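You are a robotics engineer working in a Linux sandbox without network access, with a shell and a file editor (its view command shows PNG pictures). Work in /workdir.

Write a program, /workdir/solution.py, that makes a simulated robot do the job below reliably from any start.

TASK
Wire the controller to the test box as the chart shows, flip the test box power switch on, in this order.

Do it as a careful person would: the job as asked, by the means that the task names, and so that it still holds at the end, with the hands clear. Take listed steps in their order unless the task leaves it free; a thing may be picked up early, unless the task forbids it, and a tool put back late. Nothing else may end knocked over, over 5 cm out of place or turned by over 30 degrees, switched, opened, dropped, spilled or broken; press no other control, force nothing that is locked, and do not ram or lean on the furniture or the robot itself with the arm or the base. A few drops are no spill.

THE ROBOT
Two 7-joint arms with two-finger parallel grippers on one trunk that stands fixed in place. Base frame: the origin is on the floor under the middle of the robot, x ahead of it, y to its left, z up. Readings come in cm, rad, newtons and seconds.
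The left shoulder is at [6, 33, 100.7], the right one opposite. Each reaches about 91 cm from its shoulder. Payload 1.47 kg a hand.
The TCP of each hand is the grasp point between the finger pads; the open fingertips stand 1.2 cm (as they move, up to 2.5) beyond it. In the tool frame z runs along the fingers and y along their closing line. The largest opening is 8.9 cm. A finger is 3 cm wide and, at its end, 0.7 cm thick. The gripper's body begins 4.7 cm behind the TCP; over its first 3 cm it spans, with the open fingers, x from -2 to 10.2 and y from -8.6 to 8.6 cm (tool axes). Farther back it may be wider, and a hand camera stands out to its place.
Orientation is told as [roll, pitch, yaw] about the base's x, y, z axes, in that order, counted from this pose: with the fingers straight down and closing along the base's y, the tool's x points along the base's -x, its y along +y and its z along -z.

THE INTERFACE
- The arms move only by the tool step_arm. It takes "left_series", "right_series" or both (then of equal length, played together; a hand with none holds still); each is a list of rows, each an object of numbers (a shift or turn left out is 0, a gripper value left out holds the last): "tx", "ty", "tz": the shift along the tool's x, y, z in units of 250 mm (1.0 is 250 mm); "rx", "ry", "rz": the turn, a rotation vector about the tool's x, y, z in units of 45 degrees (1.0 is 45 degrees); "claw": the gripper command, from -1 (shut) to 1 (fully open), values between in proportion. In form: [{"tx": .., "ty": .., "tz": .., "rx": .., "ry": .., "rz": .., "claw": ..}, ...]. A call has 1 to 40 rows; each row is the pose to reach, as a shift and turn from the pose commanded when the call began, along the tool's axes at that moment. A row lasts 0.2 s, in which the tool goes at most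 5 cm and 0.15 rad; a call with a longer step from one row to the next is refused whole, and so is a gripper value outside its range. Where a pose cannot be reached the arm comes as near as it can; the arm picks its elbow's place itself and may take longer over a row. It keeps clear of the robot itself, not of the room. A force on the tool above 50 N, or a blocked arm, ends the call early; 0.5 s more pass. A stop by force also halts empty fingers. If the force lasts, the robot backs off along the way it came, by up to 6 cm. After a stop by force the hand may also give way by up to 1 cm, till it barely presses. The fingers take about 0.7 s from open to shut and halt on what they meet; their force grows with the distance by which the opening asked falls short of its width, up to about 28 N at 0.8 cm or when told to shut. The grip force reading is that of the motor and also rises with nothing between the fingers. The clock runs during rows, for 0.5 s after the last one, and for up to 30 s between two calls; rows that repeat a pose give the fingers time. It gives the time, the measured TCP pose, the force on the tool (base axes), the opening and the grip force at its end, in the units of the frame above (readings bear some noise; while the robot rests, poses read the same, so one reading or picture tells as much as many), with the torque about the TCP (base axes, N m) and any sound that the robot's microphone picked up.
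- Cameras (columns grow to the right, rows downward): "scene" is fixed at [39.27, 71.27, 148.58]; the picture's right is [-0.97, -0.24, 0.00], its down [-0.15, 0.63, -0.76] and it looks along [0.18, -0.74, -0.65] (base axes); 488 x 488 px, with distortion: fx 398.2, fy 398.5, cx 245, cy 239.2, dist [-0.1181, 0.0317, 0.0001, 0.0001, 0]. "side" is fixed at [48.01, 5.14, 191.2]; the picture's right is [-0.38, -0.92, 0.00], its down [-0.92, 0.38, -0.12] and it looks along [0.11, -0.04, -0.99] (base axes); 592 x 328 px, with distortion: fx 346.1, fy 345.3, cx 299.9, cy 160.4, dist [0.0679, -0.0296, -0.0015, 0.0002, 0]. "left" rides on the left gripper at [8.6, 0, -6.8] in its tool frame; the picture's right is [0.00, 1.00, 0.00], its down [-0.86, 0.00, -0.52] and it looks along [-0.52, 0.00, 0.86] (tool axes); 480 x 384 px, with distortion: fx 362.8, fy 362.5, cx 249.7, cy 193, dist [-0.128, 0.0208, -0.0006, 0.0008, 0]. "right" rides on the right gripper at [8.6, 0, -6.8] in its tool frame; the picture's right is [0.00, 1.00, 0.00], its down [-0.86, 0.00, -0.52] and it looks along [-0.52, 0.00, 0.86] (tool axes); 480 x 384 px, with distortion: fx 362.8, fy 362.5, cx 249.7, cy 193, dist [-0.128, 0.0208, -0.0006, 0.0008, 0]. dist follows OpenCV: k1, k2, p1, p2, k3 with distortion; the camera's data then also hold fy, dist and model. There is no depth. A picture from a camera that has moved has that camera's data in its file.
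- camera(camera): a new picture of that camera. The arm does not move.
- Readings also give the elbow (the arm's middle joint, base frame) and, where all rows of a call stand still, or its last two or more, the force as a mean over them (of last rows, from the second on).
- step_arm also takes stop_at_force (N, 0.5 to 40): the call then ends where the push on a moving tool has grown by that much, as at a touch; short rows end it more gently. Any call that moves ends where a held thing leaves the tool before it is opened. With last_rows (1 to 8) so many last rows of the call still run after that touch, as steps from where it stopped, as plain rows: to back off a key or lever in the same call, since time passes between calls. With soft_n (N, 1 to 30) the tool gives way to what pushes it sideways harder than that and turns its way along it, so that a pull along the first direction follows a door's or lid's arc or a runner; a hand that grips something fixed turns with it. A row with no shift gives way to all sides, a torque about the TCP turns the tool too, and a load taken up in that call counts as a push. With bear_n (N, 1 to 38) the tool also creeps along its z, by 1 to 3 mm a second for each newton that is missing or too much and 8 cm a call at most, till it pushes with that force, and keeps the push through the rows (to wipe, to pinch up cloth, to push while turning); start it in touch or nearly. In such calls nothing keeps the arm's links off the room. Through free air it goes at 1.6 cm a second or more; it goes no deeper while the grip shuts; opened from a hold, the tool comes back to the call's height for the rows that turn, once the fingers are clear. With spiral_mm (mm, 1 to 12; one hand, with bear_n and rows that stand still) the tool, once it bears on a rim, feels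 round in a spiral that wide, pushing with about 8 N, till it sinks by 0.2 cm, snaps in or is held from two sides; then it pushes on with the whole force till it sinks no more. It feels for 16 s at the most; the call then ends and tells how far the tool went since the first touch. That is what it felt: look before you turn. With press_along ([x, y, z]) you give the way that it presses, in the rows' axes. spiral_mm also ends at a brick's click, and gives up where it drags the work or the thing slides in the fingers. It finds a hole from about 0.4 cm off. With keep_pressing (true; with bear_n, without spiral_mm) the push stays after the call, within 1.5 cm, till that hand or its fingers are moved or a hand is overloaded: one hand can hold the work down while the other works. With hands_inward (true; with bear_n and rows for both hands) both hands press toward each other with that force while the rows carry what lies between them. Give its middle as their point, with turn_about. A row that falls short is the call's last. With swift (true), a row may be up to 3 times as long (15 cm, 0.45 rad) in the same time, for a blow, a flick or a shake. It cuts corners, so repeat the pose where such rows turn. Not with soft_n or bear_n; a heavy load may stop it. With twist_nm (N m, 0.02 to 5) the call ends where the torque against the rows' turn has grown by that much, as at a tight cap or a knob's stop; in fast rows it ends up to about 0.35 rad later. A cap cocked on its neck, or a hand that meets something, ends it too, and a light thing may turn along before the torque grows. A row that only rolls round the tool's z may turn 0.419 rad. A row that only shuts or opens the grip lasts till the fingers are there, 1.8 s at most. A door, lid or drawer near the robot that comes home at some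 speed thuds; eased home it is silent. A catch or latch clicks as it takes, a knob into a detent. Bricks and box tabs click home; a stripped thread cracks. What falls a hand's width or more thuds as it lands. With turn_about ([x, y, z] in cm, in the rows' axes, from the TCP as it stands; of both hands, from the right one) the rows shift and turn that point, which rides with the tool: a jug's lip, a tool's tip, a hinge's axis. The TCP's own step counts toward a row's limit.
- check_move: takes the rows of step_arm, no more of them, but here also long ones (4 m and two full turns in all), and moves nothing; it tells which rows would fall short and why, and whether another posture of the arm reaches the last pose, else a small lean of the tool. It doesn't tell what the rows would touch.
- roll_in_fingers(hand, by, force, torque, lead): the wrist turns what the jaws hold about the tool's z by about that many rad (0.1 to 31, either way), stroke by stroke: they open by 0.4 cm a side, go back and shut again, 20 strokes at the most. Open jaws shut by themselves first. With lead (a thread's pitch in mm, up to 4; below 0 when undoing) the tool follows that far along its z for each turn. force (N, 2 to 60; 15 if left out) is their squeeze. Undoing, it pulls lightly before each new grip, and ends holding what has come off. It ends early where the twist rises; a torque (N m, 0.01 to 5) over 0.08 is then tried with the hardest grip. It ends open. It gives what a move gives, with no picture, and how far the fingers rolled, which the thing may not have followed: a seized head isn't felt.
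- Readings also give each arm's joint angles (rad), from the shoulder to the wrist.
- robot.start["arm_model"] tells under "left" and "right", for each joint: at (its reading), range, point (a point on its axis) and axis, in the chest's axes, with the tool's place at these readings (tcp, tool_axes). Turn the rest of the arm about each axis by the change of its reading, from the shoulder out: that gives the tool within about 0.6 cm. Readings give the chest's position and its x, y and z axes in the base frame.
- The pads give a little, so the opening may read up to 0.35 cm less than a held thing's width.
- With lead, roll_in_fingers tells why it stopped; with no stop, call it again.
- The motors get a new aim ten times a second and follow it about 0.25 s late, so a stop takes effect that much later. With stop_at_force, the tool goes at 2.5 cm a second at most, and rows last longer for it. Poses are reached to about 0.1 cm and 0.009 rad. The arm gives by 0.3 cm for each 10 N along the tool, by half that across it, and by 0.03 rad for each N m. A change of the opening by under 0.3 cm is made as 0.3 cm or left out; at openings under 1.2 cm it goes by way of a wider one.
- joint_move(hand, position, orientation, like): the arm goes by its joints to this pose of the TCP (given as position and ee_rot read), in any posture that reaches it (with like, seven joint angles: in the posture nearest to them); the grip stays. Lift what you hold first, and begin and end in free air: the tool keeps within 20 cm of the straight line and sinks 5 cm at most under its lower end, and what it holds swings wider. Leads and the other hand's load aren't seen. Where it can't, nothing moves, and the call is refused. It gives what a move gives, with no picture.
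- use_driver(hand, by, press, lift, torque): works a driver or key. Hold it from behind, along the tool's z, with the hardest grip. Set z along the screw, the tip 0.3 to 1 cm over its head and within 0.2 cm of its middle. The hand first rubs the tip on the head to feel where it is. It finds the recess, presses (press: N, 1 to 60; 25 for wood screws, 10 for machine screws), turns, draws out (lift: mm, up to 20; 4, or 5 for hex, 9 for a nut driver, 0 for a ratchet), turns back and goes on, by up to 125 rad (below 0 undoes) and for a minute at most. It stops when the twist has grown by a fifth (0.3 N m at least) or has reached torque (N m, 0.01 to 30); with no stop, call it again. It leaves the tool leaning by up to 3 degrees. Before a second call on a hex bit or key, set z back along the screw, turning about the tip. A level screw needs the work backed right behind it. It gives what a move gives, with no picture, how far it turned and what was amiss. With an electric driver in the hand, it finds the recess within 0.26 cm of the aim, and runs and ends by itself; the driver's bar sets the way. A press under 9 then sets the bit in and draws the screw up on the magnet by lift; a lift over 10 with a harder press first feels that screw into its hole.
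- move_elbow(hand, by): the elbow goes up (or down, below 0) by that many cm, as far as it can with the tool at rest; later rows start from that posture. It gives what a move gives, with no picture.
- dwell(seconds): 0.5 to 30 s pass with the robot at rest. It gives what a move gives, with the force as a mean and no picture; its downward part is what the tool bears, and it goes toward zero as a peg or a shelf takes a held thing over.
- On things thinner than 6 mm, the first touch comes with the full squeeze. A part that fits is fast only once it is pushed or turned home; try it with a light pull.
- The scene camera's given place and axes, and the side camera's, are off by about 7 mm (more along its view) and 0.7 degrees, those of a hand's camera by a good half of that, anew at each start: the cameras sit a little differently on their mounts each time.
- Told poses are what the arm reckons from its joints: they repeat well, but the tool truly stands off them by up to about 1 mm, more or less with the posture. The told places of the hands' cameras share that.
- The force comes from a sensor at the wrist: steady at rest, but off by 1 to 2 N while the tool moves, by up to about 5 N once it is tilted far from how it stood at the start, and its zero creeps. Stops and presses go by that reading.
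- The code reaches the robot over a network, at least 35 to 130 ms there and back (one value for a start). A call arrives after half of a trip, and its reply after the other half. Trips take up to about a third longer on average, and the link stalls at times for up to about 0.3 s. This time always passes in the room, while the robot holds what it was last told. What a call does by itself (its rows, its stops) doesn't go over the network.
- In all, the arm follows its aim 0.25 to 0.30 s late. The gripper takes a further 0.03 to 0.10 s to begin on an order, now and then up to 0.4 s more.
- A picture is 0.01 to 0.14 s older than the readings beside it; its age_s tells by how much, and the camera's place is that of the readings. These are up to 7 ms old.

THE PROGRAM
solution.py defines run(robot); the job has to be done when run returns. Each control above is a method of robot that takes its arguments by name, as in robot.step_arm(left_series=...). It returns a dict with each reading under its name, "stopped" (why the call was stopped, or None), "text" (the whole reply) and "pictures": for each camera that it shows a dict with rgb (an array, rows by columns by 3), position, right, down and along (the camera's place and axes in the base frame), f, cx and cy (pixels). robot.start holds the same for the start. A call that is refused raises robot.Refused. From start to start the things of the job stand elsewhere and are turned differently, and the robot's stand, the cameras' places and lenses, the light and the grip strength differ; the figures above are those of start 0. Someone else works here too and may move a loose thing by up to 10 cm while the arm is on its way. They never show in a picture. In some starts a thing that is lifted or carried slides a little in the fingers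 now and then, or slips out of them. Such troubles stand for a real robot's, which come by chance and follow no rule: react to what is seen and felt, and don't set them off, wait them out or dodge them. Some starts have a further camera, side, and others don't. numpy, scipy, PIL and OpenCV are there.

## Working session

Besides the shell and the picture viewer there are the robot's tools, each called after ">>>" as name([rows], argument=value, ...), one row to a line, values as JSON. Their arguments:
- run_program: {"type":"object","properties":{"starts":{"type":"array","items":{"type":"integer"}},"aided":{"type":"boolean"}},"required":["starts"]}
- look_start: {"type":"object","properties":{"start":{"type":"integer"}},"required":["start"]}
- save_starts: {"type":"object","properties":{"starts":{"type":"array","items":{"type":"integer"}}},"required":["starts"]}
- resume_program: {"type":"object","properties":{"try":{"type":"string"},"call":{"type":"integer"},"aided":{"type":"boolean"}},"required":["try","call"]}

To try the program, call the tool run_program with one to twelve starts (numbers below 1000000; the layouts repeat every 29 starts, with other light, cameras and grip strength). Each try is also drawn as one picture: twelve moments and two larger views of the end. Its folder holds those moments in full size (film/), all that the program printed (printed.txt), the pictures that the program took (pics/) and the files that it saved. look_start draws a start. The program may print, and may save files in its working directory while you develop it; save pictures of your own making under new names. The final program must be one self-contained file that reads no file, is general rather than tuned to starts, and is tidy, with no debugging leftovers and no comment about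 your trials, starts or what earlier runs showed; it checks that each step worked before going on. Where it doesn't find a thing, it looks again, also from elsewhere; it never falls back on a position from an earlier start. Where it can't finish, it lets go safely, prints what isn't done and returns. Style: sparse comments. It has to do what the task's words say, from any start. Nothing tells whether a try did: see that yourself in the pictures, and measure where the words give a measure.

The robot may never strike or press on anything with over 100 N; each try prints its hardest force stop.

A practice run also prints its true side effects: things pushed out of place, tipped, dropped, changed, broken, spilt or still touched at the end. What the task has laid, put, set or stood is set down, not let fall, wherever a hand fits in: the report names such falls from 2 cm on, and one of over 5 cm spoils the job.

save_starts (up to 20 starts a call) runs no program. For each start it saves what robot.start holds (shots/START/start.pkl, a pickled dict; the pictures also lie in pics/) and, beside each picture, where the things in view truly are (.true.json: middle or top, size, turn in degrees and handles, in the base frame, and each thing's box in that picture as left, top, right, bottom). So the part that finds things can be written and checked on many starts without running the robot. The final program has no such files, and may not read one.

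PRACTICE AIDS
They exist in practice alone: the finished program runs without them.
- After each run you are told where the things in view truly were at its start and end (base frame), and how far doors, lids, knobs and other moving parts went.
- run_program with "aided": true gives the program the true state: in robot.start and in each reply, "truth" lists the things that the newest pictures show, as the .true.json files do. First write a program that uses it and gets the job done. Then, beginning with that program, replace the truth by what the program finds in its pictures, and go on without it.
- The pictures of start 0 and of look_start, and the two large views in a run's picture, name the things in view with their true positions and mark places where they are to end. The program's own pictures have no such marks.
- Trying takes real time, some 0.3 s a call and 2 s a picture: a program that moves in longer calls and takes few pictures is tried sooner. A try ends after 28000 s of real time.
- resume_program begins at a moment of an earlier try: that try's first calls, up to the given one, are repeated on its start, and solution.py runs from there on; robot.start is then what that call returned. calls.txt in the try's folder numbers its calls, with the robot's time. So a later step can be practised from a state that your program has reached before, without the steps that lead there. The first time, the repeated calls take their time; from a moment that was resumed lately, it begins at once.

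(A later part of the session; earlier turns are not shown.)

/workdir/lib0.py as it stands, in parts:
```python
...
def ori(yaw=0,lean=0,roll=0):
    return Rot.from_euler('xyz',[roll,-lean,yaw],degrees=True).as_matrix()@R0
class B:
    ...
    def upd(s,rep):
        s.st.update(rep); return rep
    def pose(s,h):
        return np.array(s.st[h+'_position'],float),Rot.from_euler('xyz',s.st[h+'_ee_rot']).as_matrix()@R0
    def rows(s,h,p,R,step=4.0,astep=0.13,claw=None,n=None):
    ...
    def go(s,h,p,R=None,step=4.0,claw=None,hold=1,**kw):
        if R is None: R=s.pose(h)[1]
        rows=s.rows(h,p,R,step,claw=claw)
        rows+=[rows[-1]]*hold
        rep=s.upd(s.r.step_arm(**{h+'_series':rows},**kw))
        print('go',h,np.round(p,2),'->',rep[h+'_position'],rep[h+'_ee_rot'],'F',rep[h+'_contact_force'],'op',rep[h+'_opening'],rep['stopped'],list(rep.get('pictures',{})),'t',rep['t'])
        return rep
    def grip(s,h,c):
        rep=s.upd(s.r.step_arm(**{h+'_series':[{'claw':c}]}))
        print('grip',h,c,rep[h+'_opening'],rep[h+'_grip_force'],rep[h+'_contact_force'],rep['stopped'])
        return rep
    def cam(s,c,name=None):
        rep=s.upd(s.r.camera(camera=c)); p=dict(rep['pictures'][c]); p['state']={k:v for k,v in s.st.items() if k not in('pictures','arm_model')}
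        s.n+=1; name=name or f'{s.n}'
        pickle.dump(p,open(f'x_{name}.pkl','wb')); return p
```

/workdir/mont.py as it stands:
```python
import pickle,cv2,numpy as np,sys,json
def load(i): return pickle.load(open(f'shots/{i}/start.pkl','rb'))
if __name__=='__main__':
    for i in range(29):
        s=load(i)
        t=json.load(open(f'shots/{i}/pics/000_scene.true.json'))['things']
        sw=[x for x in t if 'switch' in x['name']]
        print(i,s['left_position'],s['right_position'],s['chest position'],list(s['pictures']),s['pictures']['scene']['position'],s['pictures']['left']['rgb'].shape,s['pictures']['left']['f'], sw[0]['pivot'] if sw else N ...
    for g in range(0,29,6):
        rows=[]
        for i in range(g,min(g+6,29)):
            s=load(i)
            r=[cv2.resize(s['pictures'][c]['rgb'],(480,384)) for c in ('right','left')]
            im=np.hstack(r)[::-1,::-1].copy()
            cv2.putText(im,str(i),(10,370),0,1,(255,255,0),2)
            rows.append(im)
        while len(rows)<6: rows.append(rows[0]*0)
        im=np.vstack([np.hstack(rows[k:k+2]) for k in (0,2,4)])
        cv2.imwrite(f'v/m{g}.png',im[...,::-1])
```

```bash
cd /workdir; R=runs/005_start0; head -19 $R/printed.txt | sed 's/; the commanded pose now.*got//' | cut -c1-230
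```

```text
== push 10 80.6 a
go left [61.8 10.  80.6] -> [61.76, 9.93, 80.68] [-0.002, -0.003, -0.004] F [0.2, 0.0, -0.2] op 1.27 None [] t 52.8
go left [61.8 10.  80.6] -> [61.75, 10.03, 80.58] [0.005, 0.009, 0.007] F [0.4, 0.1, -0.1] op 1.27 None [] t 53.8
   57.2 [63.04, 10.05, 80.63] [0.003, 0.0, 0.004] [1.1, 0.3, -0.5] [-0.01, 0.07, 0.0] 1.27 | stopped in row 15 (left hand): the force on the tool changed by as much as was asked | {}
   59.2 [63.32, 10.05, 80.69] [0.005, 0.003, 0.003] [4.0, -0.5, -1.5] [-0.01, -0.05, -0.02] 1.27 | stopped in row 7 (left hand): the force on the tool changed by as much as was asked | {}
   61.4 [63.59, 10.09, 80.64] [-0.002, -0.001, -0.002] [0.3, 1.1, 0.1] [0.02, 0.01, 0.03] 1.27 | stopped in row 9 (left hand): the force on the tool changed by as much as was asked | {}
   truth [64.2, 10.0, 78.5] 90.0 90
['t: 61.4', "left joints allow a turn about the tool's z of: [0.698, -6.283]", "stopped in row 9 (left hand): the force on the tool changed by as much as was asked"]
   65.7 [61.82, 10.06, 80.62] [-0.002, -0.001, -0.004] [0.5, 0.2, 0.1] [-0.02, 0.06, 0.0] 1.27 | None | {}
   truth [62.4, 9.9, 78.5] 90.0 90
== push 10 80.75 b
go left [61.8  10.   80.75] -> [61.75, 9.94, 80.7] [-0.002, -0.001, -0.002] F [0.2, 0.0, 0.0] op 1.27 None [] t 66.8
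go left [61.8  10.   80.75] -> [61.79, 10.02, 80.77] [0.007, 0.0, 0.007] F [0.4, 0.6, -0.1] op 1.27 None [] t 67.7
   71.5 [63.03, 10.07, 80.68] [0.002, 0.005, 0.0] [0.0, 0.5, -0.2] [-0.01, -0.03, 0.0] 1.27 | stopped in row 16 (left hand): the force on the tool changed by as much as was asked | {}
   74.5 [63.67, 10.07, 80.68] [0.002, 0.009, 0.003] [1.4, 0.5, -0.5] [-0.03, 0.02, 0.0] 1.27 | stopped in row 12 (left hand): the force on the tool changed by as much as was asked | {}
   76.4 [63.65, 10.06, 80.66] [0.003, 0.0, 0.005] [-1.1, 2.3, -0.3] [0.03, 0.03, 0.05] 1.27 | stopped in row 6 (left hand): the force on the tool changed by as much as was asked | {}
   truth [64.3, 10.0, 78.5] 90.0 90
['t: 76.4', "left joints allow a turn about the tool's z of: [0.698, -6.283]", "stopped in row 6 (left hand): the force on the tool changed by as much as was asked"]
   80.8 [61.78, 9.84, 80.68] [-0.003, -0.005, -0.011] [0.2, 0.3, 0.1] [-0.04, 0.03, 0.0] 1.27 | None | {}
```

```bash
cd /workdir; cat > e4.py <<'E'
def tp(b,col='yellow plug'):
    for t in b.st['truth']:
        if t['name']==col and t['centre'][2]>76: print('   truth',t['centre'],t['yaw'],t['tilt'])
def say(rep,h='left'):
    print('  ',rep['t'],rep[h+'_position'],rep[h+'_ee_rot'],rep[h+'_contact_force'],rep[h+'_moment'],rep[h+'_opening'],[l for l in rep['text'].split('\n') if not l.startswith(('left','right_','chest','t:'))])
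def run(robot):
    b=B(robot);h='left'
    def push(dy,dz,R,tag,F=20):
        print('== push',dy,dz,tag)
        tip=np.array([-3.4,0,2.14])
        p=np.array([65.6,10+dy,78.5+dz])-R@tip
        b.go(h,p,R,step=1)
        ax=R.T@np.array([1.,0,0])
        rep=b.upd(robot.step_arm(left_series=[{}]*5,bear_n=F,spiral_mm=4,press_along=[float(a) for a in ax])); say(rep)
        b.cam(h,tag);tp(b)
        p,R=b.pose(h)
        rep=b.upd(robot.step_arm(left_series=b.rows(h,p+[1,0,0],R,step=.1),stop_at_force=30)); say(rep)
        b.cam(h,tag+'2');tp(b)
        p,R=b.pose(h)
        rep=b.upd(robot.step_arm(left_series=b.rows(h,[61.8,p[1],p[2]],R,step=.2))); say(rep)
        b.cam(h,tag+'o');tp(b)
    for k in range(3): say(b.upd(robot.step_arm(left_series=[{}])))
    for k in range(4): say(b.upd(robot.step_arm(left_series=[{'ty':.004*(-1)**k}])))
    push(0,0,ori(0),'a')
    push(0.2,-0.2,ori(0),'b')
    push(0,0,ori(0,4),'c')
    push(0,0,ori(0,9),'d')
E
cat lib0.py e4.py > solution.py
```

```text
(no output)
```

>>> resume_program(try="004_start0", call=37, aided=true)

```text
start 0: the program ran to its end; ended at 116 s after 35 calls; force stops 0; side effects: lab lead yellow ctl is still touched; picture: runs/006_start0/film.png
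truly, at the start (base frame, cm): blue lead middle [51.1, -16.7, 74.3]; blue plug middle [46.4, 14.0, 74.6], turned -172.0 degrees; blue plug middle [56.2, -47.2, 74.6], turned -171.0 degrees; red lead middle [46.6, 2.5, 74.3]; red plug middle [44.6, 33.5, 74.6], turned -176.0 degrees; red plug middle [48.1, -28.6, 74.6], turned -179.0 degrees; yellow lead middle [56.1, 3.4, 74.3]; yellow plug middle [60.0, 34.3, 74.6], turned 172.0 degrees; yellow plug middle [52.0, -27.4, 74.7], turned 169.0 degrees; black lead middle [51.9, -5.5, 74.4]; black plug middle [55.6, 25.1, 74.6], turned 174.0 degrees; black plug middle [48.8, -36.0, 74.6], turned 177.0 degrees; green lead middle [59.9, -7.9, 74.3]; green plug middle [61.7, 22.7, 74.6], turned 163.0 degrees; green plug middle [60.8, -38.8, 74.6], turned -178.0 degrees; test box power switch middle [71.5, -16.0, 84.2], turned to 0.0 degrees (shut 0.0, open 90.0)
truly, at the end (base frame, cm): blue lead middle [51.1, -16.6, 74.3]; blue plug middle [46.4, 14.0, 74.6], turned -172.0 degrees; blue plug middle [56.2, -47.2, 74.6], turned -171.0 degrees; red lead middle [46.6, 2.5, 74.3]; red plug middle [44.6, 33.5, 74.6], turned -176.0 degrees; red plug middle [48.1, -28.6, 74.6], turned -179.0 degrees; yellow lead middle [52.9, -2.4, 75.1]; yellow plug middle [63.1, 10.0, 78.3], turned 89.0 degrees; yellow plug middle [51.7, -27.2, 74.7], turned 147.0 degrees; black lead middle [51.8, -5.5, 74.3]; black plug middle [55.1, 25.2, 74.6], turned 174.0 degrees; black plug middle [48.3, -36.1, 74.6], turned 174.0 degrees; green lead middle [60.0, -7.9, 74.3]; green plug middle [61.7, 22.7, 74.6], turned 163.0 degrees; green plug middle [60.8, -38.8, 74.6], turned -178.0 degrees; test box power switch middle [71.5, -16.0, 84.2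], turned to 0.0 degrees (shut 0.0, open 90.0)
truly, parts that move: test box power switch turns from 0 (shut) to 90 (open) degrees: 0 at the start, 0 to 0 on the way, 0 at the end
21, 0.045, 0.009] [0.6, 0.3, 0.1] [-0.03, 0.08, 0.0] 1.27 []
   truth [63.3, 9.9, 78.6] 90.0 89
== push 0.2 -0.2 b
go left [62.2  10.2  80.44] -> [62.2, 10.23, 80.42] [0.004, 0.006, 0.0] F [0.6, 0.2, -0.2] op 1.27 None [] t 68.2
   73.5 [64.01, 10.05, 80.74] [0.009, 0.056, 0.003] [-1.0, 0.0, -0.9] [-0.05, -0.02, 0.0] 1.27 ['the left tool went since the first touch: [1.36, -0.1, 0.38]', 'stopped in row 5 (left hand): it sank and bears again, or is held from two sides; the commanded pose is now the measured one']
   truth [64.5, 10.0, 78.6] 90.0 88
   76.2 [64.31, 10.0, 80.72] [0.016, 0.073, 0.005] [-21.3, 5.0, 7.3] [0.06, 0.1, 0.11] 1.27 ['heard: snap']
   truth [64.7, 10.0, 78.6] 90.0 88
   79.4 [62.54, 10.04, 80.71] [0.009, 0.058, 0.003] [0.2, 0.0, -0.2] [0.01, 0.03, -0.01] 1.27 ['heard: pop']
   truth [63.0, 10.0, 78.6] 90.0 89
== push 0 0 c
go left [62.06 10.   80.4 ] -> [62.1, 10.02, 80.37] [0.003, -0.068, 0.005] F [0.3, 0.4, 0.1] op 1.27 None [] t 80.5
   91.1 [64.38, 10.07, 80.69] [0.011, 0.061, -0.004] [-0.4, 0.1, 0.0] [-0.03, 0.02, 0.0] 1.27 ['the left tool went since the first touch: [1.33, 0.02, 0.36]', 'heard: snap', 'stopped in row 5 (left hand): it sank and bears again, or is held from two sides; the commanded pose is now the measured one']
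   truth [64.8, 10.0, 78.5] 90.0 89
   94.0 [64.39, 10.06, 80.7] [0.014, 0.064, -0.002] [-3.8, 0.6, 2.0] [0.03, -0.04, 0.04] 1.27 ["stopped in row 10 (left hand): the force on the tool changed by as much as was asked; the commanded pose now lies on the row's line, as far along as the tool got"]
   truth [64.8, 10.0, 78.5] 90.0 89
   97.3 [61.8, 10.09, 80.6] [0.012, 0.061, -0.002] [0.3, 0.4, 0.2] [-0.05, 0.04, 0.0] 1.27 ['heard: pop']
   truth [62.2, 10.0, 78.5] 90.0 89
== push 0 0 d
go left [61.91 10.   80.08] -> [61.98, 10.03, 80.06] [-0.003, -0.16, 0.0] F [0.1, 0.1, 0.2] op 1.27 None [] t 98.6
   110.4 [63.86, 10.16, 80.53] [-0.012, 0.007, -0.019] [-0.5, 0.2, 0.3] [-0.04, 0.16, -0.02] 1.27 ['the left tool went since the first touch: [1.04, 0.09, 0.53]', 'stopped in row 5 (left hand): it sank and bears again, or is held from two sides; the commanded pose is now the measured one']
   truth [64.4, 10.0, 78.4] 89.0 92
   113.1 [64.18, 10.14, 80.56] [-0.009, 0.021, -0.017] [-18.8, 4.0, 8.1] [0.08, 0.27, 0.14] 1.27 ['heard: snap']
   truth [64.7, 10.0, 78.4] 89.0 91
   116.2 [62.54, 10.17, 80.5] [-0.013, 0.004, -0.019] [0.3, 0.3, 0.0] [-0.05, 0.04, -0.01] 1.27 ['heard: pop']
   truth [63.1, 10.0, 78.3] 89.0 91
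```

```bash
cd /workdir; R=runs/006_start0; cat $R/printed.txt | sed 's/; the commanded pose now.*got//' | cut -c1-400
```

```text
   52.5 [60.96, 10.11, 80.31] [-0.001, -0.003, -0.004] [0.1, 0.2, -0.2] [-0.02, 0.02, 0.0] 1.27 []
   53.4 [60.96, 10.11, 80.3] [-0.001, -0.002, -0.004] [0.1, 0.2, -0.1] [-0.02, 0.01, 0.0] 1.27 []
   54.1 [60.96, 10.11, 80.3] [-0.001, -0.002, -0.004] [0.0, 0.3, -0.1] [-0.02, 0.0, 0.0] 1.27 []
   54.9 [60.96, 10.11, 80.3] [-0.001, -0.002, -0.004] [0.1, 0.3, -0.2] [-0.02, 0.01, 0.0] 1.27 []
   55.7 [60.96, 10.11, 80.3] [-0.001, -0.002, -0.004] [0.1, 0.3, -0.1] [-0.02, 0.01, 0.0] 1.27 []
   56.5 [60.96, 10.11, 80.3] [-0.001, -0.002, -0.004] [0.0, 0.3, -0.2] [-0.03, 0.0, 0.0] 1.27 []
   57.3 [60.96, 10.11, 80.3] [-0.001, -0.002, -0.004] [0.1, 0.3, -0.3] [-0.03, 0.01, 0.0] 1.27 []
== push 0 0 a
go left [62.2  10.   80.64] -> [62.2, 9.89, 80.64] [-0.001, -0.002, -0.004] F [0.3, 0.3, 0.0] op 1.27 None [] t 58.5
   61.6 [63.89, 10.0, 80.76] [0.021, 0.047, 0.009] [0.0, 0.1, -0.4] [0.0, 0.08, -0.01] 1.27 ['the left tool went since the first touch: [1.16, 0.05, 0.13]', 'stopped in row 5 (left hand): it sank and bears again, or is held from two sides; the commanded pose is now the measured one']
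   truth [64.4, 10.0, 78.6] 90.0 88
   64.2 [63.92, 9.98, 80.76] [0.028, 0.066, 0.009] [-24.1, 5.3, 9.8] [0.14, 0.26, 0.08] 1.27 []
   truth [64.4, 10.0, 78.6] 90.0 87
   67.1 [62.8, 10.0, 80.73] [0.021, 0.045, 0.009] [0.6, 0.3, 0.1] [-0.03, 0.08, 0.0] 1.27 []
   truth [63.3, 9.9, 78.6] 90.0 89
== push 0.2 -0.2 b
go left [62.2  10.2  80.44] -> [62.2, 10.23, 80.42] [0.004, 0.006, 0.0] F [0.6, 0.2, -0.2] op 1.27 None [] t 68.2
   73.5 [64.01, 10.05, 80.74] [0.009, 0.056, 0.003] [-1.0, 0.0, -0.9] [-0.05, -0.02, 0.0] 1.27 ['the left tool went since the first touch: [1.36, -0.1, 0.38]', 'stopped in row 5 (left hand): it sank and bears again, or is held from two sides; the commanded pose is now the measured one']
   truth [64.5, 10.0, 78.6] 90.0 88
   76.2 [64.31, 10.0, 80.72] [0.016, 0.073, 0.005] [-21.3, 5.0, 7.3] [0.06, 0.1, 0.11] 1.27 ['heard: snap']
   truth [64.7, 10.0, 78.6] 90.0 88
   79.4 [62.54, 10.04, 80.71] [0.009, 0.058, 0.003] [0.2, 0.0, -0.2] [0.01, 0.03, -0.01] 1.27 ['heard: pop']
   truth [63.0, 10.0, 78.6] 90.0 89
== push 0 0 c
go left [62.06 10.   80.4 ] -> [62.1, 10.02, 80.37] [0.003, -0.068, 0.005] F [0.3, 0.4, 0.1] op 1.27 None [] t 80.5
   91.1 [64.38, 10.07, 80.69] [0.011, 0.061, -0.004] [-0.4, 0.1, 0.0] [-0.03, 0.02, 0.0] 1.27 ['the left tool went since the first touch: [1.33, 0.02, 0.36]', 'heard: snap', 'stopped in row 5 (left hand): it sank and bears again, or is held from two sides; the commanded pose is now the measured one']
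   truth [64.8, 10.0, 78.5] 90.0 89
   94.0 [64.39, 10.06, 80.7] [0.014, 0.064, -0.002] [-3.8, 0.6, 2.0] [0.03, -0.04, 0.04] 1.27 ["stopped in row 10 (left hand): the force on the tool changed by as much as was asked"]
   truth [64.8, 10.0, 78.5] 90.0 89
   97.3 [61.8, 10.09, 80.6] [0.012, 0.061, -0.002] [0.3, 0.4, 0.2] [-0.05, 0.04, 0.0] 1.27 ['heard: pop']
   truth [62.2, 10.0, 78.5] 90.0 89
== push 0 0 d
go left [61.91 10.   80.08] -> [61.98, 10.03, 80.06] [-0.003, -0.16, 0.0] F [0.1, 0.1, 0.2] op 1.27 None [] t 98.6
   110.4 [63.86, 10.16, 80.53] [-0.012, 0.007, -0.019] [-0.5, 0.2, 0.3] [-0.04, 0.16, -0.02] 1.27 ['the left tool went since the first touch: [1.04, 0.09, 0.53]', 'stopped in row 5 (left hand): it sank and bears again, or is held from two sides; the commanded pose is now the measured one']
   truth [64.4, 10.0, 78.4] 89.0 92
   113.1 [64.18, 10.14, 80.56] [-0.009, 0.021, -0.017] [-18.8, 4.0, 8.1] [0.08, 0.27, 0.14] 1.27 ['heard: snap']
   truth [64.7, 10.0, 78.4] 89.0 91
   116.2 [62.54, 10.17, 80.5] [-0.013, 0.004, -0.019] [0.3, 0.3, 0.0] [-0.05, 0.04, -0.01] 1.27 ['heard: pop']
   truth [63.1, 10.0, 78.3] 89.0 91
```

```bash
cd /workdir; cat > e5.py <<'E'
def tp(b,col='yellow plug'):
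    b.cam('left','t')
    for t in b.st['truth']:
        if t['name']==col and t['centre'][2]>76: print('   truth',t['centre'],t['yaw'],t['tilt'])
def say(rep,h='left'):
    print('  ',rep['t'],rep[h+'_position'],rep[h+'_ee_rot'],rep[h+'_contact_force'],rep[h+'_moment'],rep[h+'_opening'],[l[:70] for l in rep['text'].split('\n') if not l.startswith(('left','right_','chest','t:'))])
def run(robot):
    b=B(robot);h='left'
    tip=np.array([-3.4,0,2.14])
    def pre(dy,dz,R,tag):
        print('== push',dy,dz,tag)
        p=np.array([65.6,10+dy,78.5+dz])-R@tip
        b.go(h,p,R,step=1)
        return [float(a) for a in R.T@np.array([1.,0,0])]
    def out():
        tp(b)
        p,R=b.pose(h)
        rep=b.upd(robot.step_arm(left_series=b.rows(h,[60.8,p[1],p[2]],R,step=.3))); say(rep)
    def T(**kw):
        try: say(b.upd(robot.step_arm(**kw)))
        except robot.Refused as e: print('refused',e)
    ax=pre(0,0,ori(0),'plain steps')
    for k in range(10): T(left_series=[{'tx':-.004},{'tx':-.008},{'tx':-.012}])
    out()
    ax=pre(0.1,-.15,ori(0),'spiral turn_about')
    T(left_series=[{}]*5,bear_n=30,spiral_mm=4,press_along=ax,turn_about=[-3.4,0,2.14]); out()
    ax=pre(0,0,ori(0),'bear only')
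    T(left_series=[{}]*25,bear_n=30,press_along=ax); out()
    ax=pre(0,0,ori(0),'soft')
    T(left_series=[{'tx':-.004*k} for k in range(1,26)],soft_n=2,stop_at_force=35); out()
    ax=pre(0.1,-.15,ori(0),'spiral low')
    T(left_series=[{}]*2,bear_n=6,spiral_mm=4,press_along=ax); tp(b)
    T(left_series=[{'tx':-.004*k} for k in range(1,21)],stop_at_force=35); out()
E
cat lib0.py e5.py > solution.py
```

```text
(no output)
```

>>> resume_program(try="004_start0", call=37, aided=true)

```text
start 0: the program ran to its end; ended at 107 s after 31 calls; force stops 0; side effects: lab lead yellow ctl is still touched; picture: runs/007_start0/film.png
truly, at the start (base frame, cm): blue lead middle [51.1, -16.7, 74.3]; blue plug middle [46.4, 14.0, 74.6], turned -172.0 degrees; blue plug middle [56.2, -47.2, 74.6], turned -171.0 degrees; red lead middle [46.6, 2.5, 74.3]; red plug middle [44.6, 33.5, 74.6], turned -176.0 degrees; red plug middle [48.1, -28.6, 74.6], turned -179.0 degrees; yellow lead middle [56.1, 3.4, 74.3]; yellow plug middle [60.0, 34.3, 74.6], turned 172.0 degrees; yellow plug middle [52.0, -27.4, 74.7], turned 169.0 degrees; black lead middle [51.9, -5.5, 74.4]; black plug middle [55.6, 25.1, 74.6], turned 174.0 degrees; black plug middle [48.8, -36.0, 74.6], turned 177.0 degrees; green lead middle [59.9, -7.9, 74.3]; green plug middle [61.7, 22.7, 74.6], turned 163.0 degrees; green plug middle [60.8, -38.8, 74.6], turned -178.0 degrees; test box power switch middle [71.5, -16.0, 84.2], turned to 0.0 degrees (shut 0.0, open 90.0)
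truly, at the end (base frame, cm): blue lead middle [51.1, -16.6, 74.3]; blue plug middle [46.4, 14.0, 74.6], turned -172.0 degrees; blue plug middle [56.2, -47.2, 74.6], turned -171.0 degrees; red lead middle [46.6, 2.5, 74.3]; red plug middle [44.6, 33.5, 74.6], turned -176.0 degrees; red plug middle [48.1, -28.6, 74.6], turned -179.0 degrees; yellow lead middle [52.4, -2.4, 75.1]; yellow plug middle [62.2, 10.0, 78.4], turned 90.0 degrees; yellow plug middle [51.7, -27.2, 74.7], turned 148.0 degrees; black lead middle [51.8, -5.5, 74.3]; black plug middle [55.1, 25.2, 74.6], turned 174.0 degrees; black plug middle [48.3, -36.1, 74.6], turned 174.0 degrees; green lead middle [60.0, -7.9, 74.3]; green plug middle [61.7, 22.7, 74.6], turned 163.0 degrees; green plug middle [60.8, -38.8, 74.6], turned -178.0 degrees; test box power switch middle [71.5, -16.0, 84.2], turned to 0.0 degrees (shut 0.0, open 90.0)
truly, parts that move: test box power switch turns from 0 (shut) to 90 (open) degrees: 0 at the start, 0 to 0 on the way, 0 at the end
63.77, 10.05, 80.7] [0.005, 0.012, 0.004] [-15.2, 5.9, 5.9] [0.11, 0.19, 0.16] 1.27 []
   62.5 [64.04, 10.04, 80.69] [0.005, 0.014, 0.004] [-14.5, 5.2, 4.8] [0.06, 0.13, 0.14] 1.27 []
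   63.7 [64.22, 10.06, 80.69] [0.007, 0.014, 0.002] [-17.8, 6.2, 6.5] [0.1, 0.13, 0.14] 1.27 ['heard: snap']
   64.9 [64.25, 10.05, 80.66] [0.009, 0.021, 0.004] [-24.5, 7.9, 9.4] [0.15, 0.21, 0.19] 1.32 []
   truth [64.8, 10.0, 78.5] 90.0 90
   67.9 [61.73, 9.87, 80.64] [0.0, 0.0, -0.002] [0.1, 0.4, 0.0] [-0.04, 0.02, 0.0] 1.27 ['heard: pop']
== push 0.1 -0.15 spiral turn_about
go left [62.2  10.1  80.49] -> [62.23, 10.23, 80.48] [0.0, 0.0, -0.002] F [0.1, 0.2, 0.0] op 1.27 None [] t 68.9
   72.5 [64.28, 10.11, 80.67] [0.006, 0.031, -0.005] [-0.8, -0.4, -0.2] [-0.04, 0.05, -0.02] 1.27 ['the left tool went since the first touch: [1.59, -0.05, 0.15]', 'heard: snap', 'stopped in row 5 (left hand): it sank and bears again, or is held from']
   truth [64.8, 10.0, 78.5] 90.0 90
   75.5 [60.83, 10.03, 80.64] [0.005, 0.03, -0.005] [0.3, 0.1, 0.0] [-0.01, 0.04, 0.0] 1.27 ['heard: pop']
== push 0 0 bear only
go left [62.2  10.   80.64] -> [62.25, 10.1, 80.65] [0.002, 0.002, -0.001] F [-0.1, 0.0, 0.0] op 1.27 None [] t 76.7
   82.3 [64.37, 10.04, 80.59] [0.008, 0.038, 0.0] [-31.3, 7.2, 12.6] [0.09, 0.58, 0.14] 1.27 ['heard: snap']
   truth [64.8, 10.0, 78.5] 90.0 90
   85.4 [62.04, 10.07, 80.49] [0.002, 0.002, -0.002] [0.5, 0.0, 0.1] [0.01, 0.07, -0.01] 1.27 ['heard: pop']
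== push 0 0 soft
go left [62.2  10.   80.64] -> [62.24, 10.0, 80.61] [0.002, 0.002, -0.002] F [0.1, 0.0, 0.2] op 1.27 None [] t 86.5
   92.2 [63.97, 10.05, 80.68] [0.004, 0.032, 0.005] [-14.6, 1.5, 2.2] [0.01, 0.28, 0.04] 1.27 []
   truth [64.5, 10.0, 78.5] 90.0 89
   95.1 [61.55, 10.29, 80.86] [0.002, 0.01, 0.007] [0.1, 0.2, -0.2] [-0.02, 0.02, 0.0] 1.32 []
== push 0.1 -0.15 spiral low
go left [62.2  10.1  80.49] -> [62.16, 10.11, 80.46] [-0.005, 0.0, 0.0] F [0.4, 0.1, 0.0] op 1.32 None [] t 96.0
   99.6 [63.29, 10.1, 80.63] [0.004, 0.014, -0.007] [-0.5, -1.1, 0.1] [0.03, 0.04, -0.03] 1.27 ['the left tool went since the first touch: [0.57, -0.01, 0.27]', 'stopped in row 2 (left hand): it sank and bears again, or is held from']
   truth [63.8, 10.0, 78.5] 89.0 90
   104.3 [64.34, 10.08, 80.68] [0.011, 0.032, -0.003] [-22.9, 4.8, 10.4] [0.09, 0.22, 0.15] 1.27 ['heard: snap']
   truth [64.8, 10.0, 78.5] 90.0 89
   107.3 [61.71, 10.09, 80.52] [0.004, 0.014, -0.005] [0.5, 0.2, -0.2] [-0.03, 0.08, 0.0] 1.27 ['heard: pop']
```

```bash
cd /workdir; R=runs/007_start0; cat $R/printed.txt | cut -c1-300
```

```text
== push 0 0 plain steps
go left [62.2  10.   80.64] -> [62.11, 9.93, 80.7] [-0.001, -0.002, -0.002] F [0.3, 0.1, 0.0] op 1.27 None [] t 53.0
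   54.1 [62.47, 9.91, 80.69] [-0.001, -0.002, -0.004] [-0.3, 0.4, 0.0] [-0.05, -0.03, 0.0] 1.27 []
   55.3 [62.76, 10.0, 80.65] [0.0, 0.002, 0.0] [-1.3, 0.9, 0.1] [0.02, 0.05, 0.03] 1.27 []
   56.5 [63.01, 10.03, 80.66] [0.004, 0.003, 0.002] [-3.5, 2.6, -0.2] [0.07, 0.06, 0.07] 1.27 []
   57.7 [63.18, 10.04, 80.68] [0.004, 0.005, 0.002] [-7.8, 3.2, 2.5] [0.09, 0.05, 0.09] 1.27 []
   58.9 [63.54, 10.07, 80.67] [0.004, 0.005, 0.002] [-5.5, 3.1, 2.0] [0.0, 0.09, 0.08] 1.27 []
   60.1 [63.62, 10.06, 80.69] [0.004, 0.007, 0.002] [-9.1, 4.1, 3.6] [0.01, 0.11, 0.1] 1.27 []
   61.3 [63.77, 10.05, 80.7] [0.005, 0.012, 0.004] [-15.2, 5.9, 5.9] [0.11, 0.19, 0.16] 1.27 []
   62.5 [64.04, 10.04, 80.69] [0.005, 0.014, 0.004] [-14.5, 5.2, 4.8] [0.06, 0.13, 0.14] 1.27 []
   63.7 [64.22, 10.06, 80.69] [0.007, 0.014, 0.002] [-17.8, 6.2, 6.5] [0.1, 0.13, 0.14] 1.27 ['heard: snap']
   64.9 [64.25, 10.05, 80.66] [0.009, 0.021, 0.004] [-24.5, 7.9, 9.4] [0.15, 0.21, 0.19] 1.32 []
   truth [64.8, 10.0, 78.5] 90.0 90
   67.9 [61.73, 9.87, 80.64] [0.0, 0.0, -0.002] [0.1, 0.4, 0.0] [-0.04, 0.02, 0.0] 1.27 ['heard: pop']
== push 0.1 -0.15 spiral turn_about
go left [62.2  10.1  80.49] -> [62.23, 10.23, 80.48] [0.0, 0.0, -0.002] F [0.1, 0.2, 0.0] op 1.27 None [] t 68.9
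   72.5 [64.28, 10.11, 80.67] [0.006, 0.031, -0.005] [-0.8, -0.4, -0.2] [-0.04, 0.05, -0.02] 1.27 ['the left tool went since the first touch: [1.59, -0.05, 0.15]', 'heard: snap', 'stopped in row 5 (left hand): it sank and bears again, or is held from']
   truth [64.8, 10.0, 78.5] 90.0 90
   75.5 [60.83, 10.03, 80.64] [0.005, 0.03, -0.005] [0.3, 0.1, 0.0] [-0.01, 0.04, 0.0] 1.27 ['heard: pop']
== push 0 0 bear only
go left [62.2  10.   80.64] -> [62.25, 10.1, 80.65] [0.002, 0.002, -0.001] F [-0.1, 0.0, 0.0] op 1.27 None [] t 76.7
   82.3 [64.37, 10.04, 80.59] [0.008, 0.038, 0.0] [-31.3, 7.2, 12.6] [0.09, 0.58, 0.14] 1.27 ['heard: snap']
   truth [64.8, 10.0, 78.5] 90.0 90
   85.4 [62.04, 10.07, 80.49] [0.002, 0.002, -0.002] [0.5, 0.0, 0.1] [0.01, 0.07, -0.01] 1.27 ['heard: pop']
== push 0 0 soft
go left [62.2  10.   80.64] -> [62.24, 10.0, 80.61] [0.002, 0.002, -0.002] F [0.1, 0.0, 0.2] op 1.27 None [] t 86.5
   92.2 [63.97, 10.05, 80.68] [0.004, 0.032, 0.005] [-14.6, 1.5, 2.2] [0.01, 0.28, 0.04] 1.27 []
   truth [64.5, 10.0, 78.5] 90.0 89
   95.1 [61.55, 10.29, 80.86] [0.002, 0.01, 0.007] [0.1, 0.2, -0.2] [-0.02, 0.02, 0.0] 1.32 []
== push 0.1 -0.15 spiral low
go left [62.2  10.1  80.49] -> [62.16, 10.11, 80.46] [-0.005, 0.0, 0.0] F [0.4, 0.1, 0.0] op 1.32 None [] t 96.0
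   99.6 [63.29, 10.1, 80.63] [0.004, 0.014, -0.007] [-0.5, -1.1, 0.1] [0.03, 0.04, -0.03] 1.27 ['the left tool went since the first touch: [0.57, -0.01, 0.27]', 'stopped in row 2 (left hand): it sank and bears again, or is held from']
   truth [63.8, 10.0, 78.5] 89.0 90
   104.3 [64.34, 10.08, 80.68] [0.011, 0.032, -0.003] [-22.9, 4.8, 10.4] [0.09, 0.22, 0.15] 1.27 ['heard: snap']
   truth [64.8, 10.0, 78.5] 90.0 89
   107.3 [61.71, 10.09, 80.52] [0.004, 0.014, -0.005] [0.5, 0.2, -0.2] [-0.03, 0.08, 0.0] 1.27 ['heard: pop']
```

```bash
cd /workdir; cat > kin.py <<'E'
from mont import *
from lib0 import ori,Rot
from scipy.optimize import least_squares
M=load(0)['arm_model']
def fk(h,q):
    m=M[h];p=np.array(m['tcp']);R=np.array(m['tool_axes']).T
    for i in range(6,-1,-1):
        Q=Rot.from_rotvec(np.array(m['axis'][i])*(q[i]-m['at'][i])).as_matrix()
        p=Q@(p-m['point'][i])+m['point'][i];R=Q@R
    return p+[0,0,100.7],R
def ik(h,p,R,q0=None):
    m=M[h];q0=np.array(m['at']) if q0 is None else q0
    rg=np.array(m['range'])
    def f(q):
        a,B=fk(h,q);return np.r_[a-p,30*Rot.from_matrix(B@R.T).as_rotvec(),0.02*(q-q0)]
    r=least_squares(f,np.clip(q0,rg[:,0]+1e-3,rg[:,1]-1e-3),bounds=(rg[:,0],rg[:,1]))
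    return r.x,np.linalg.norm(r.fun[:6])
if __name__=='__main__':
    np.set_printoptions(precision=2,suppress=True)
    for y in (3.4,-.8,-5):
      for lean in (0,5,10):
        for h in ('left','right'):
            q,e=ik(h,np.array([69.3,y,80.6]),ori(0,lean));print(y,lean,h,q,round(e,2))
    for pv in ((76.5,-1),(76.5,-6),(71.5,-11)):
      az=np.arctan2(pv[1]+33,pv[0]-6)
      for t in (0,10,15,20):
        T=Rot.from_rotvec(np.radians(t)*np.array([np.sin(az),-np.cos(az),0])).as_matrix()
        print(pv,t,[(yaw,round(ik('right',np.array([*pv,86.3]),T@ori(yaw))[1],1)) for yaw in (45,30,20,10,-45)],ik('right',np.array([*pv,86.3]),T@ori(0))[0])
E
python3 kin.py | sed 's/np.float64//g'
```

```text
3.4 0 left [ 0.46  1.02 -0.05  0.95  0.05  1.17 -2.72] 0.0
3.4 0 right [ 0.52  1.32 -0.    0.4   0.    1.41 -2.62] 0.53
3.4 5 left [ 0.49  0.93 -0.07  1.14  0.02  0.99 -2.7 ] 0.0
3.4 5 right [ 0.61  1.13 -0.17  0.78  0.12  1.16 -2.65] 0.0
3.4 10 left [ 0.52  0.86 -0.09  1.29 -0.01  0.84 -2.67] 0.0
3.4 10 right [ 0.65  1.02 -0.2   1.01  0.09  0.97 -2.63] 0.0
-0.8 0 left [ 0.51  1.18 -0.04  0.66  0.04  1.3  -2.66] 0.0
-0.8 0 right [ 0.54  1.11 -0.16  0.8   0.15  1.24 -2.73] 0.0
-0.8 5 left [ 0.54  1.03 -0.07  0.95  0.02  1.08 -2.64] 0.0
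-0.8 5 right [ 0.59  0.99 -0.19  1.03  0.14  1.05 -2.72] 0.0
-0.8 10 left [ 0.57  0.95 -0.09  1.14 -0.02  0.91 -2.61] 0.0
-0.8 10 right [ 0.62  0.92 -0.21  1.2   0.11  0.88 -2.69] 0.0
-5 0 left [ 0.54  1.33  0.    0.4  -0.    1.39 -2.6 ] 1.16
-5 0 right [ 0.52  0.99 -0.19  1.02  0.17  1.14 -2.8 ] 0.0
-5 5 left [ 0.57  1.22 -0.06  0.61  0.01  1.24 -2.59] 0.0
-5 5 right [ 0.56  0.9  -0.21  1.2   0.15  0.97 -2.79] 0.0
-5 10 left [ 0.61  1.07 -0.09  0.92 -0.02  1.01 -2.56] 0.0
-5 10 right [ 0.59  0.84 -0.22  1.34  0.12  0.82 -2.76] 0.0
(76.5, -1) 0 [(45, (6.6)), (30, (4.5)), (20, (4.4)), (10, (4.3)), (-45, (4.4))] [ 0.43  1.25 -0.    0.4   0.    1.39 -2.72]
(76.5, -1) 10 [(45, (3.2)), (30, (1.1)), (20, (1.0)), (10, (1.0)), (-45, (1.0))] [ 0.43  1.27 -0.    0.4   0.    1.28 -2.72]
(76.5, -1) 15 [(45, (1.8)), (30, (0.0)), (20, (0.0)), (10, (0.0)), (-45, (0.0))] [ 0.48  1.11 -0.15  0.7   0.15  1.07 -2.76]
(76.5, -1) 20 [(45, (0.4)), (30, (0.1)), (20, (0.0)), (10, (0.0)), (-45, (0.0))] [ 0.51  0.98 -0.16  0.98  0.17  0.84 -2.79]
(76.5, -6) 0 [(45, (5.7)), (30, (4.3)), (20, (2.9)), (10, (2.9)), (-45, (2.9))] [ 0.37  1.25 -0.    0.4   0.    1.43 -2.78]
(76.5, -6) 10 [(45, (2.9)), (30, (1.1)), (20, (0.0)), (10, (0.0)), (-45, (0.0))] [ 0.42  1.12 -0.15  0.67  0.15  1.19 -2.82]
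(76.5, -6) 15 [(45, (1.5)), (30, (0.0)), (20, (0.0)), (10, (0.0)), (-45, (0.0))] [ 0.46  0.97 -0.17  0.98  0.17  0.95 -2.85]
(76.5, -6) 20 [(45, (0.3)), (30, (0.0)), (20, (0.0)), (10, (0.0)), (-45, (0.0))] [ 0.47  0.88 -0.17  1.16  0.18  0.76 -2.86]
(71.5, -11) 0 [(45, (2.4)), (30, (0.0)), (20, (0.0)), (10, (0.0)), (-45, (0.0))] [ 0.43  0.93 -0.21  0.96  0.18  1.26 -2.89]
(71.5, -11) 10 [(45, (0.1)), (30, (0.0)), (20, (0.0)), (10, (0.0)), (-45, (0.0))] [ 0.49  0.75 -0.24  1.33  0.21  0.91 -2.93]
(71.5, -11) 15 [(45, (0.0)), (30, (0.0)), (20, (0.0)), (10, (0.0)), (-45, (0.0))] [ 0.5   0.69 -0.23  1.47  0.21  0.75 -2.94]
(71.5, -11) 20 [(45, (0.0)), (30, (0.0)), (20, (0.0)), (10, (0.0)), (-45, (0.0))] [ 0.5   0.64 -0.21  1.58  0.22  0.59 -2.95]
```

```bash
cd /workdir; cat > e6.py <<'E'
def say(rep,h='right'):
    print('  ',rep['t'],rep[h+'_position'],rep[h+'_ee_rot'],rep[h+'_contact_force'],rep[h+'_moment'],rep[h+'_opening'],[l[:70] for l in rep['text'].split('\n') if not l.startswith(('left_','right','chest','t:'))])
def run(robot):
    b=B(robot);h='right'
    T0=robot.start['truth']
    pv=np.array([t for t in T0 if 'switch' in t['name']][0]['pivot'])
    b.go('left',[40,35,110],ori(20))
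    az=np.arctan2(pv[1]+33,pv[0]-6)
    t=np.clip((np.hypot(pv[1]+33,pv[0]-6)-69.5)*2.3,0,20)
    T=Rot.from_rotvec(np.radians(t)*np.array([np.sin(az),-np.cos(az),0])).as_matrix()
    b.go(h,[pv[0]-15,pv[1]-5,100],ori(-10))
    b.go(h,[pv[0]-15,pv[1]-5,100],T@ori(-135),claw=2.4/4.44-1)
    c=pv+[0,0,1.7]; g=np.array([0,0,1.8])
    R=T@ori(-135)
    b.go(h,c-R@g+[0,0,5],R); b.cam(h,'k0')
    say(b.go(h,c-R@g,R,stop_at_force=6,step=.5)); b.cam(h,'k1')
    say(b.grip(h,-1))
    for a in range(10,110,10):
        R=T@ori(-135-a)
        rep=b.upd(robot.step_arm(right_series=b.rows(h,c-R@g,R,n=3),twist_nm=1.0)); say(rep)
        b.cam(h,'k2'); print([t['now'] for t in b.st['truth'] if 'switch' in t['name']])
        if rep['stopped']: break
    b.grip(h,-.4)
    p,R=b.pose(h); b.go(h,p+[0,0,8],R);b.cam(h,'k3')
    b.go(h,[pv[0]-15,pv[1]-5,100],ori(-120))
    b.go(h,[40,-35,110],ori(-20))
    # rolled grasp of the plug nearest to a box
    P=[t for t in T0 if 'plug' in t['name'] and pv[1]-19<t['centre'][1]<pv[1]+41]
    P=max(P,key=lambda t:t['centre'][0]); print(P)
    h='left' if P['centre'][1]>pv[1]+11 else 'right'; s=1 if h=='left' else -1
    yaw=(P['yaw']-90+90)%180-90+ (0); yaw=(P['yaw']+90)%180-90+s*90
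    d=np.array([np.cos(np.radians(yaw)),np.sin(np.radians(yaw)),0])
    c=np.array(P['centre'])-.5*d; c[2]=74.65
    R=Rot.from_rotvec(d*np.radians(-40)*s).as_matrix()@ori(yaw); print(R[:,2])
    b.go(h,[c[0]-12,c[1],92],ori(yaw),claw=2.2/4.44-1)
    g=np.array([0,0,2.4])
    b.go(h,c-R@g+[-2,0,6],R);b.cam(h,'r0')
    b.go(h,c-R@g+[-.3,0,1.5],R);b.cam(h,'r1')
    say(b.go(h,c-R@g+[0,0,0],R,step=.2,stop_at_force=3),h);b.cam(h,'r2')
    say(b.grip(h,-1),h);b.cam(h,'r3')
    p,R=b.pose(h)
    say(b.go(h,p+[-8,0,.5],R,step=1),h);b.cam(h,'r4')
    print([t for t in b.st['truth'] if t['name']==P['name']])
E
cat lib0.py e6.py > solution.py; python3 - <<'E'
import json
for i in range(29):
    t=json.load(open(f'/workdir/shots/{i}/pics/000_scene.true.json'))['things']
    pv=[x for x in t if 'switch' in x['name']][0]['pivot']
    print(i,[(x['name'][:3],round(pv[0]-5.5-x['centre'][0],1),round(x['centre'][1]-pv[1],1)) for x in t if 'plug' in x['name'] and -21<x['centre'][1]-pv[1]<43 and pv[0]-5.5-x['centre'][0]<7.5])
E
```

```text
0 [('gre', 4.3, 38.7)]
1 [('red', 2.4, -9.3), ('gre', 4.1, 42.0), ('gre', 3.6, -20.2)]
2 [('gre', 4.5, -17.2)]
3 [('gre', 5.7, 40.2)]
4 [('gre', 4.5, 40.7)]
5 [('gre', 6.0, 35.0)]
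6 [('gre', 1.6, 39.7)]
7 [('gre', 5.9, -13.0)]
8 [('bla', 2.6, -17.3), ('gre', 7.0, -13.0)]
9 [('yel', 3.7, -9.5)]
10 [('yel', 2.3, -8.9), ('gre', 6.0, 30.8)]
11 [('yel', 1.1, 29.2), ('gre', 3.9, -14.7)]
12 [('yel', 2.1, -15.8), ('gre', 6.1, 28.7)]
13 [('red', 2.9, -7.8), ('gre', 5.4, -18.2)]
14 [('gre', 2.6, 35.2)]
15 [('gre', 4.1, -15.7)]
16 [('gre', 2.6, -15.4)]
17 [('gre', 3.8, 31.1)]
18 [('bla', 7.4, -15.1), ('gre', 2.6, -17.6)]
19 [('bla', 2.3, 32.1), ('gre', 5.8, 41.3), ('gre', 4.9, -20.9)]
20 [('gre', 4.5, -18.1)]
21 [('gre', 2.7, 38.8)]
22 [('gre', 4.0, -12.9)]
23 [('bla', 3.1, -8.2), ('gre', 6.4, 41.6)]
24 [('yel', 3.6, -13.0), ('gre', 7.1, 41.6)]
25 [('bla', 3.5, -11.1), ('gre', 6.2, 42.7)]
26 [('bla', 1.8, -13.5), ('gre', 3.3, 34.7)]
27 [('gre', 6.6, -16.9)]
28 [('yel', 2.7, 39.9)]
```

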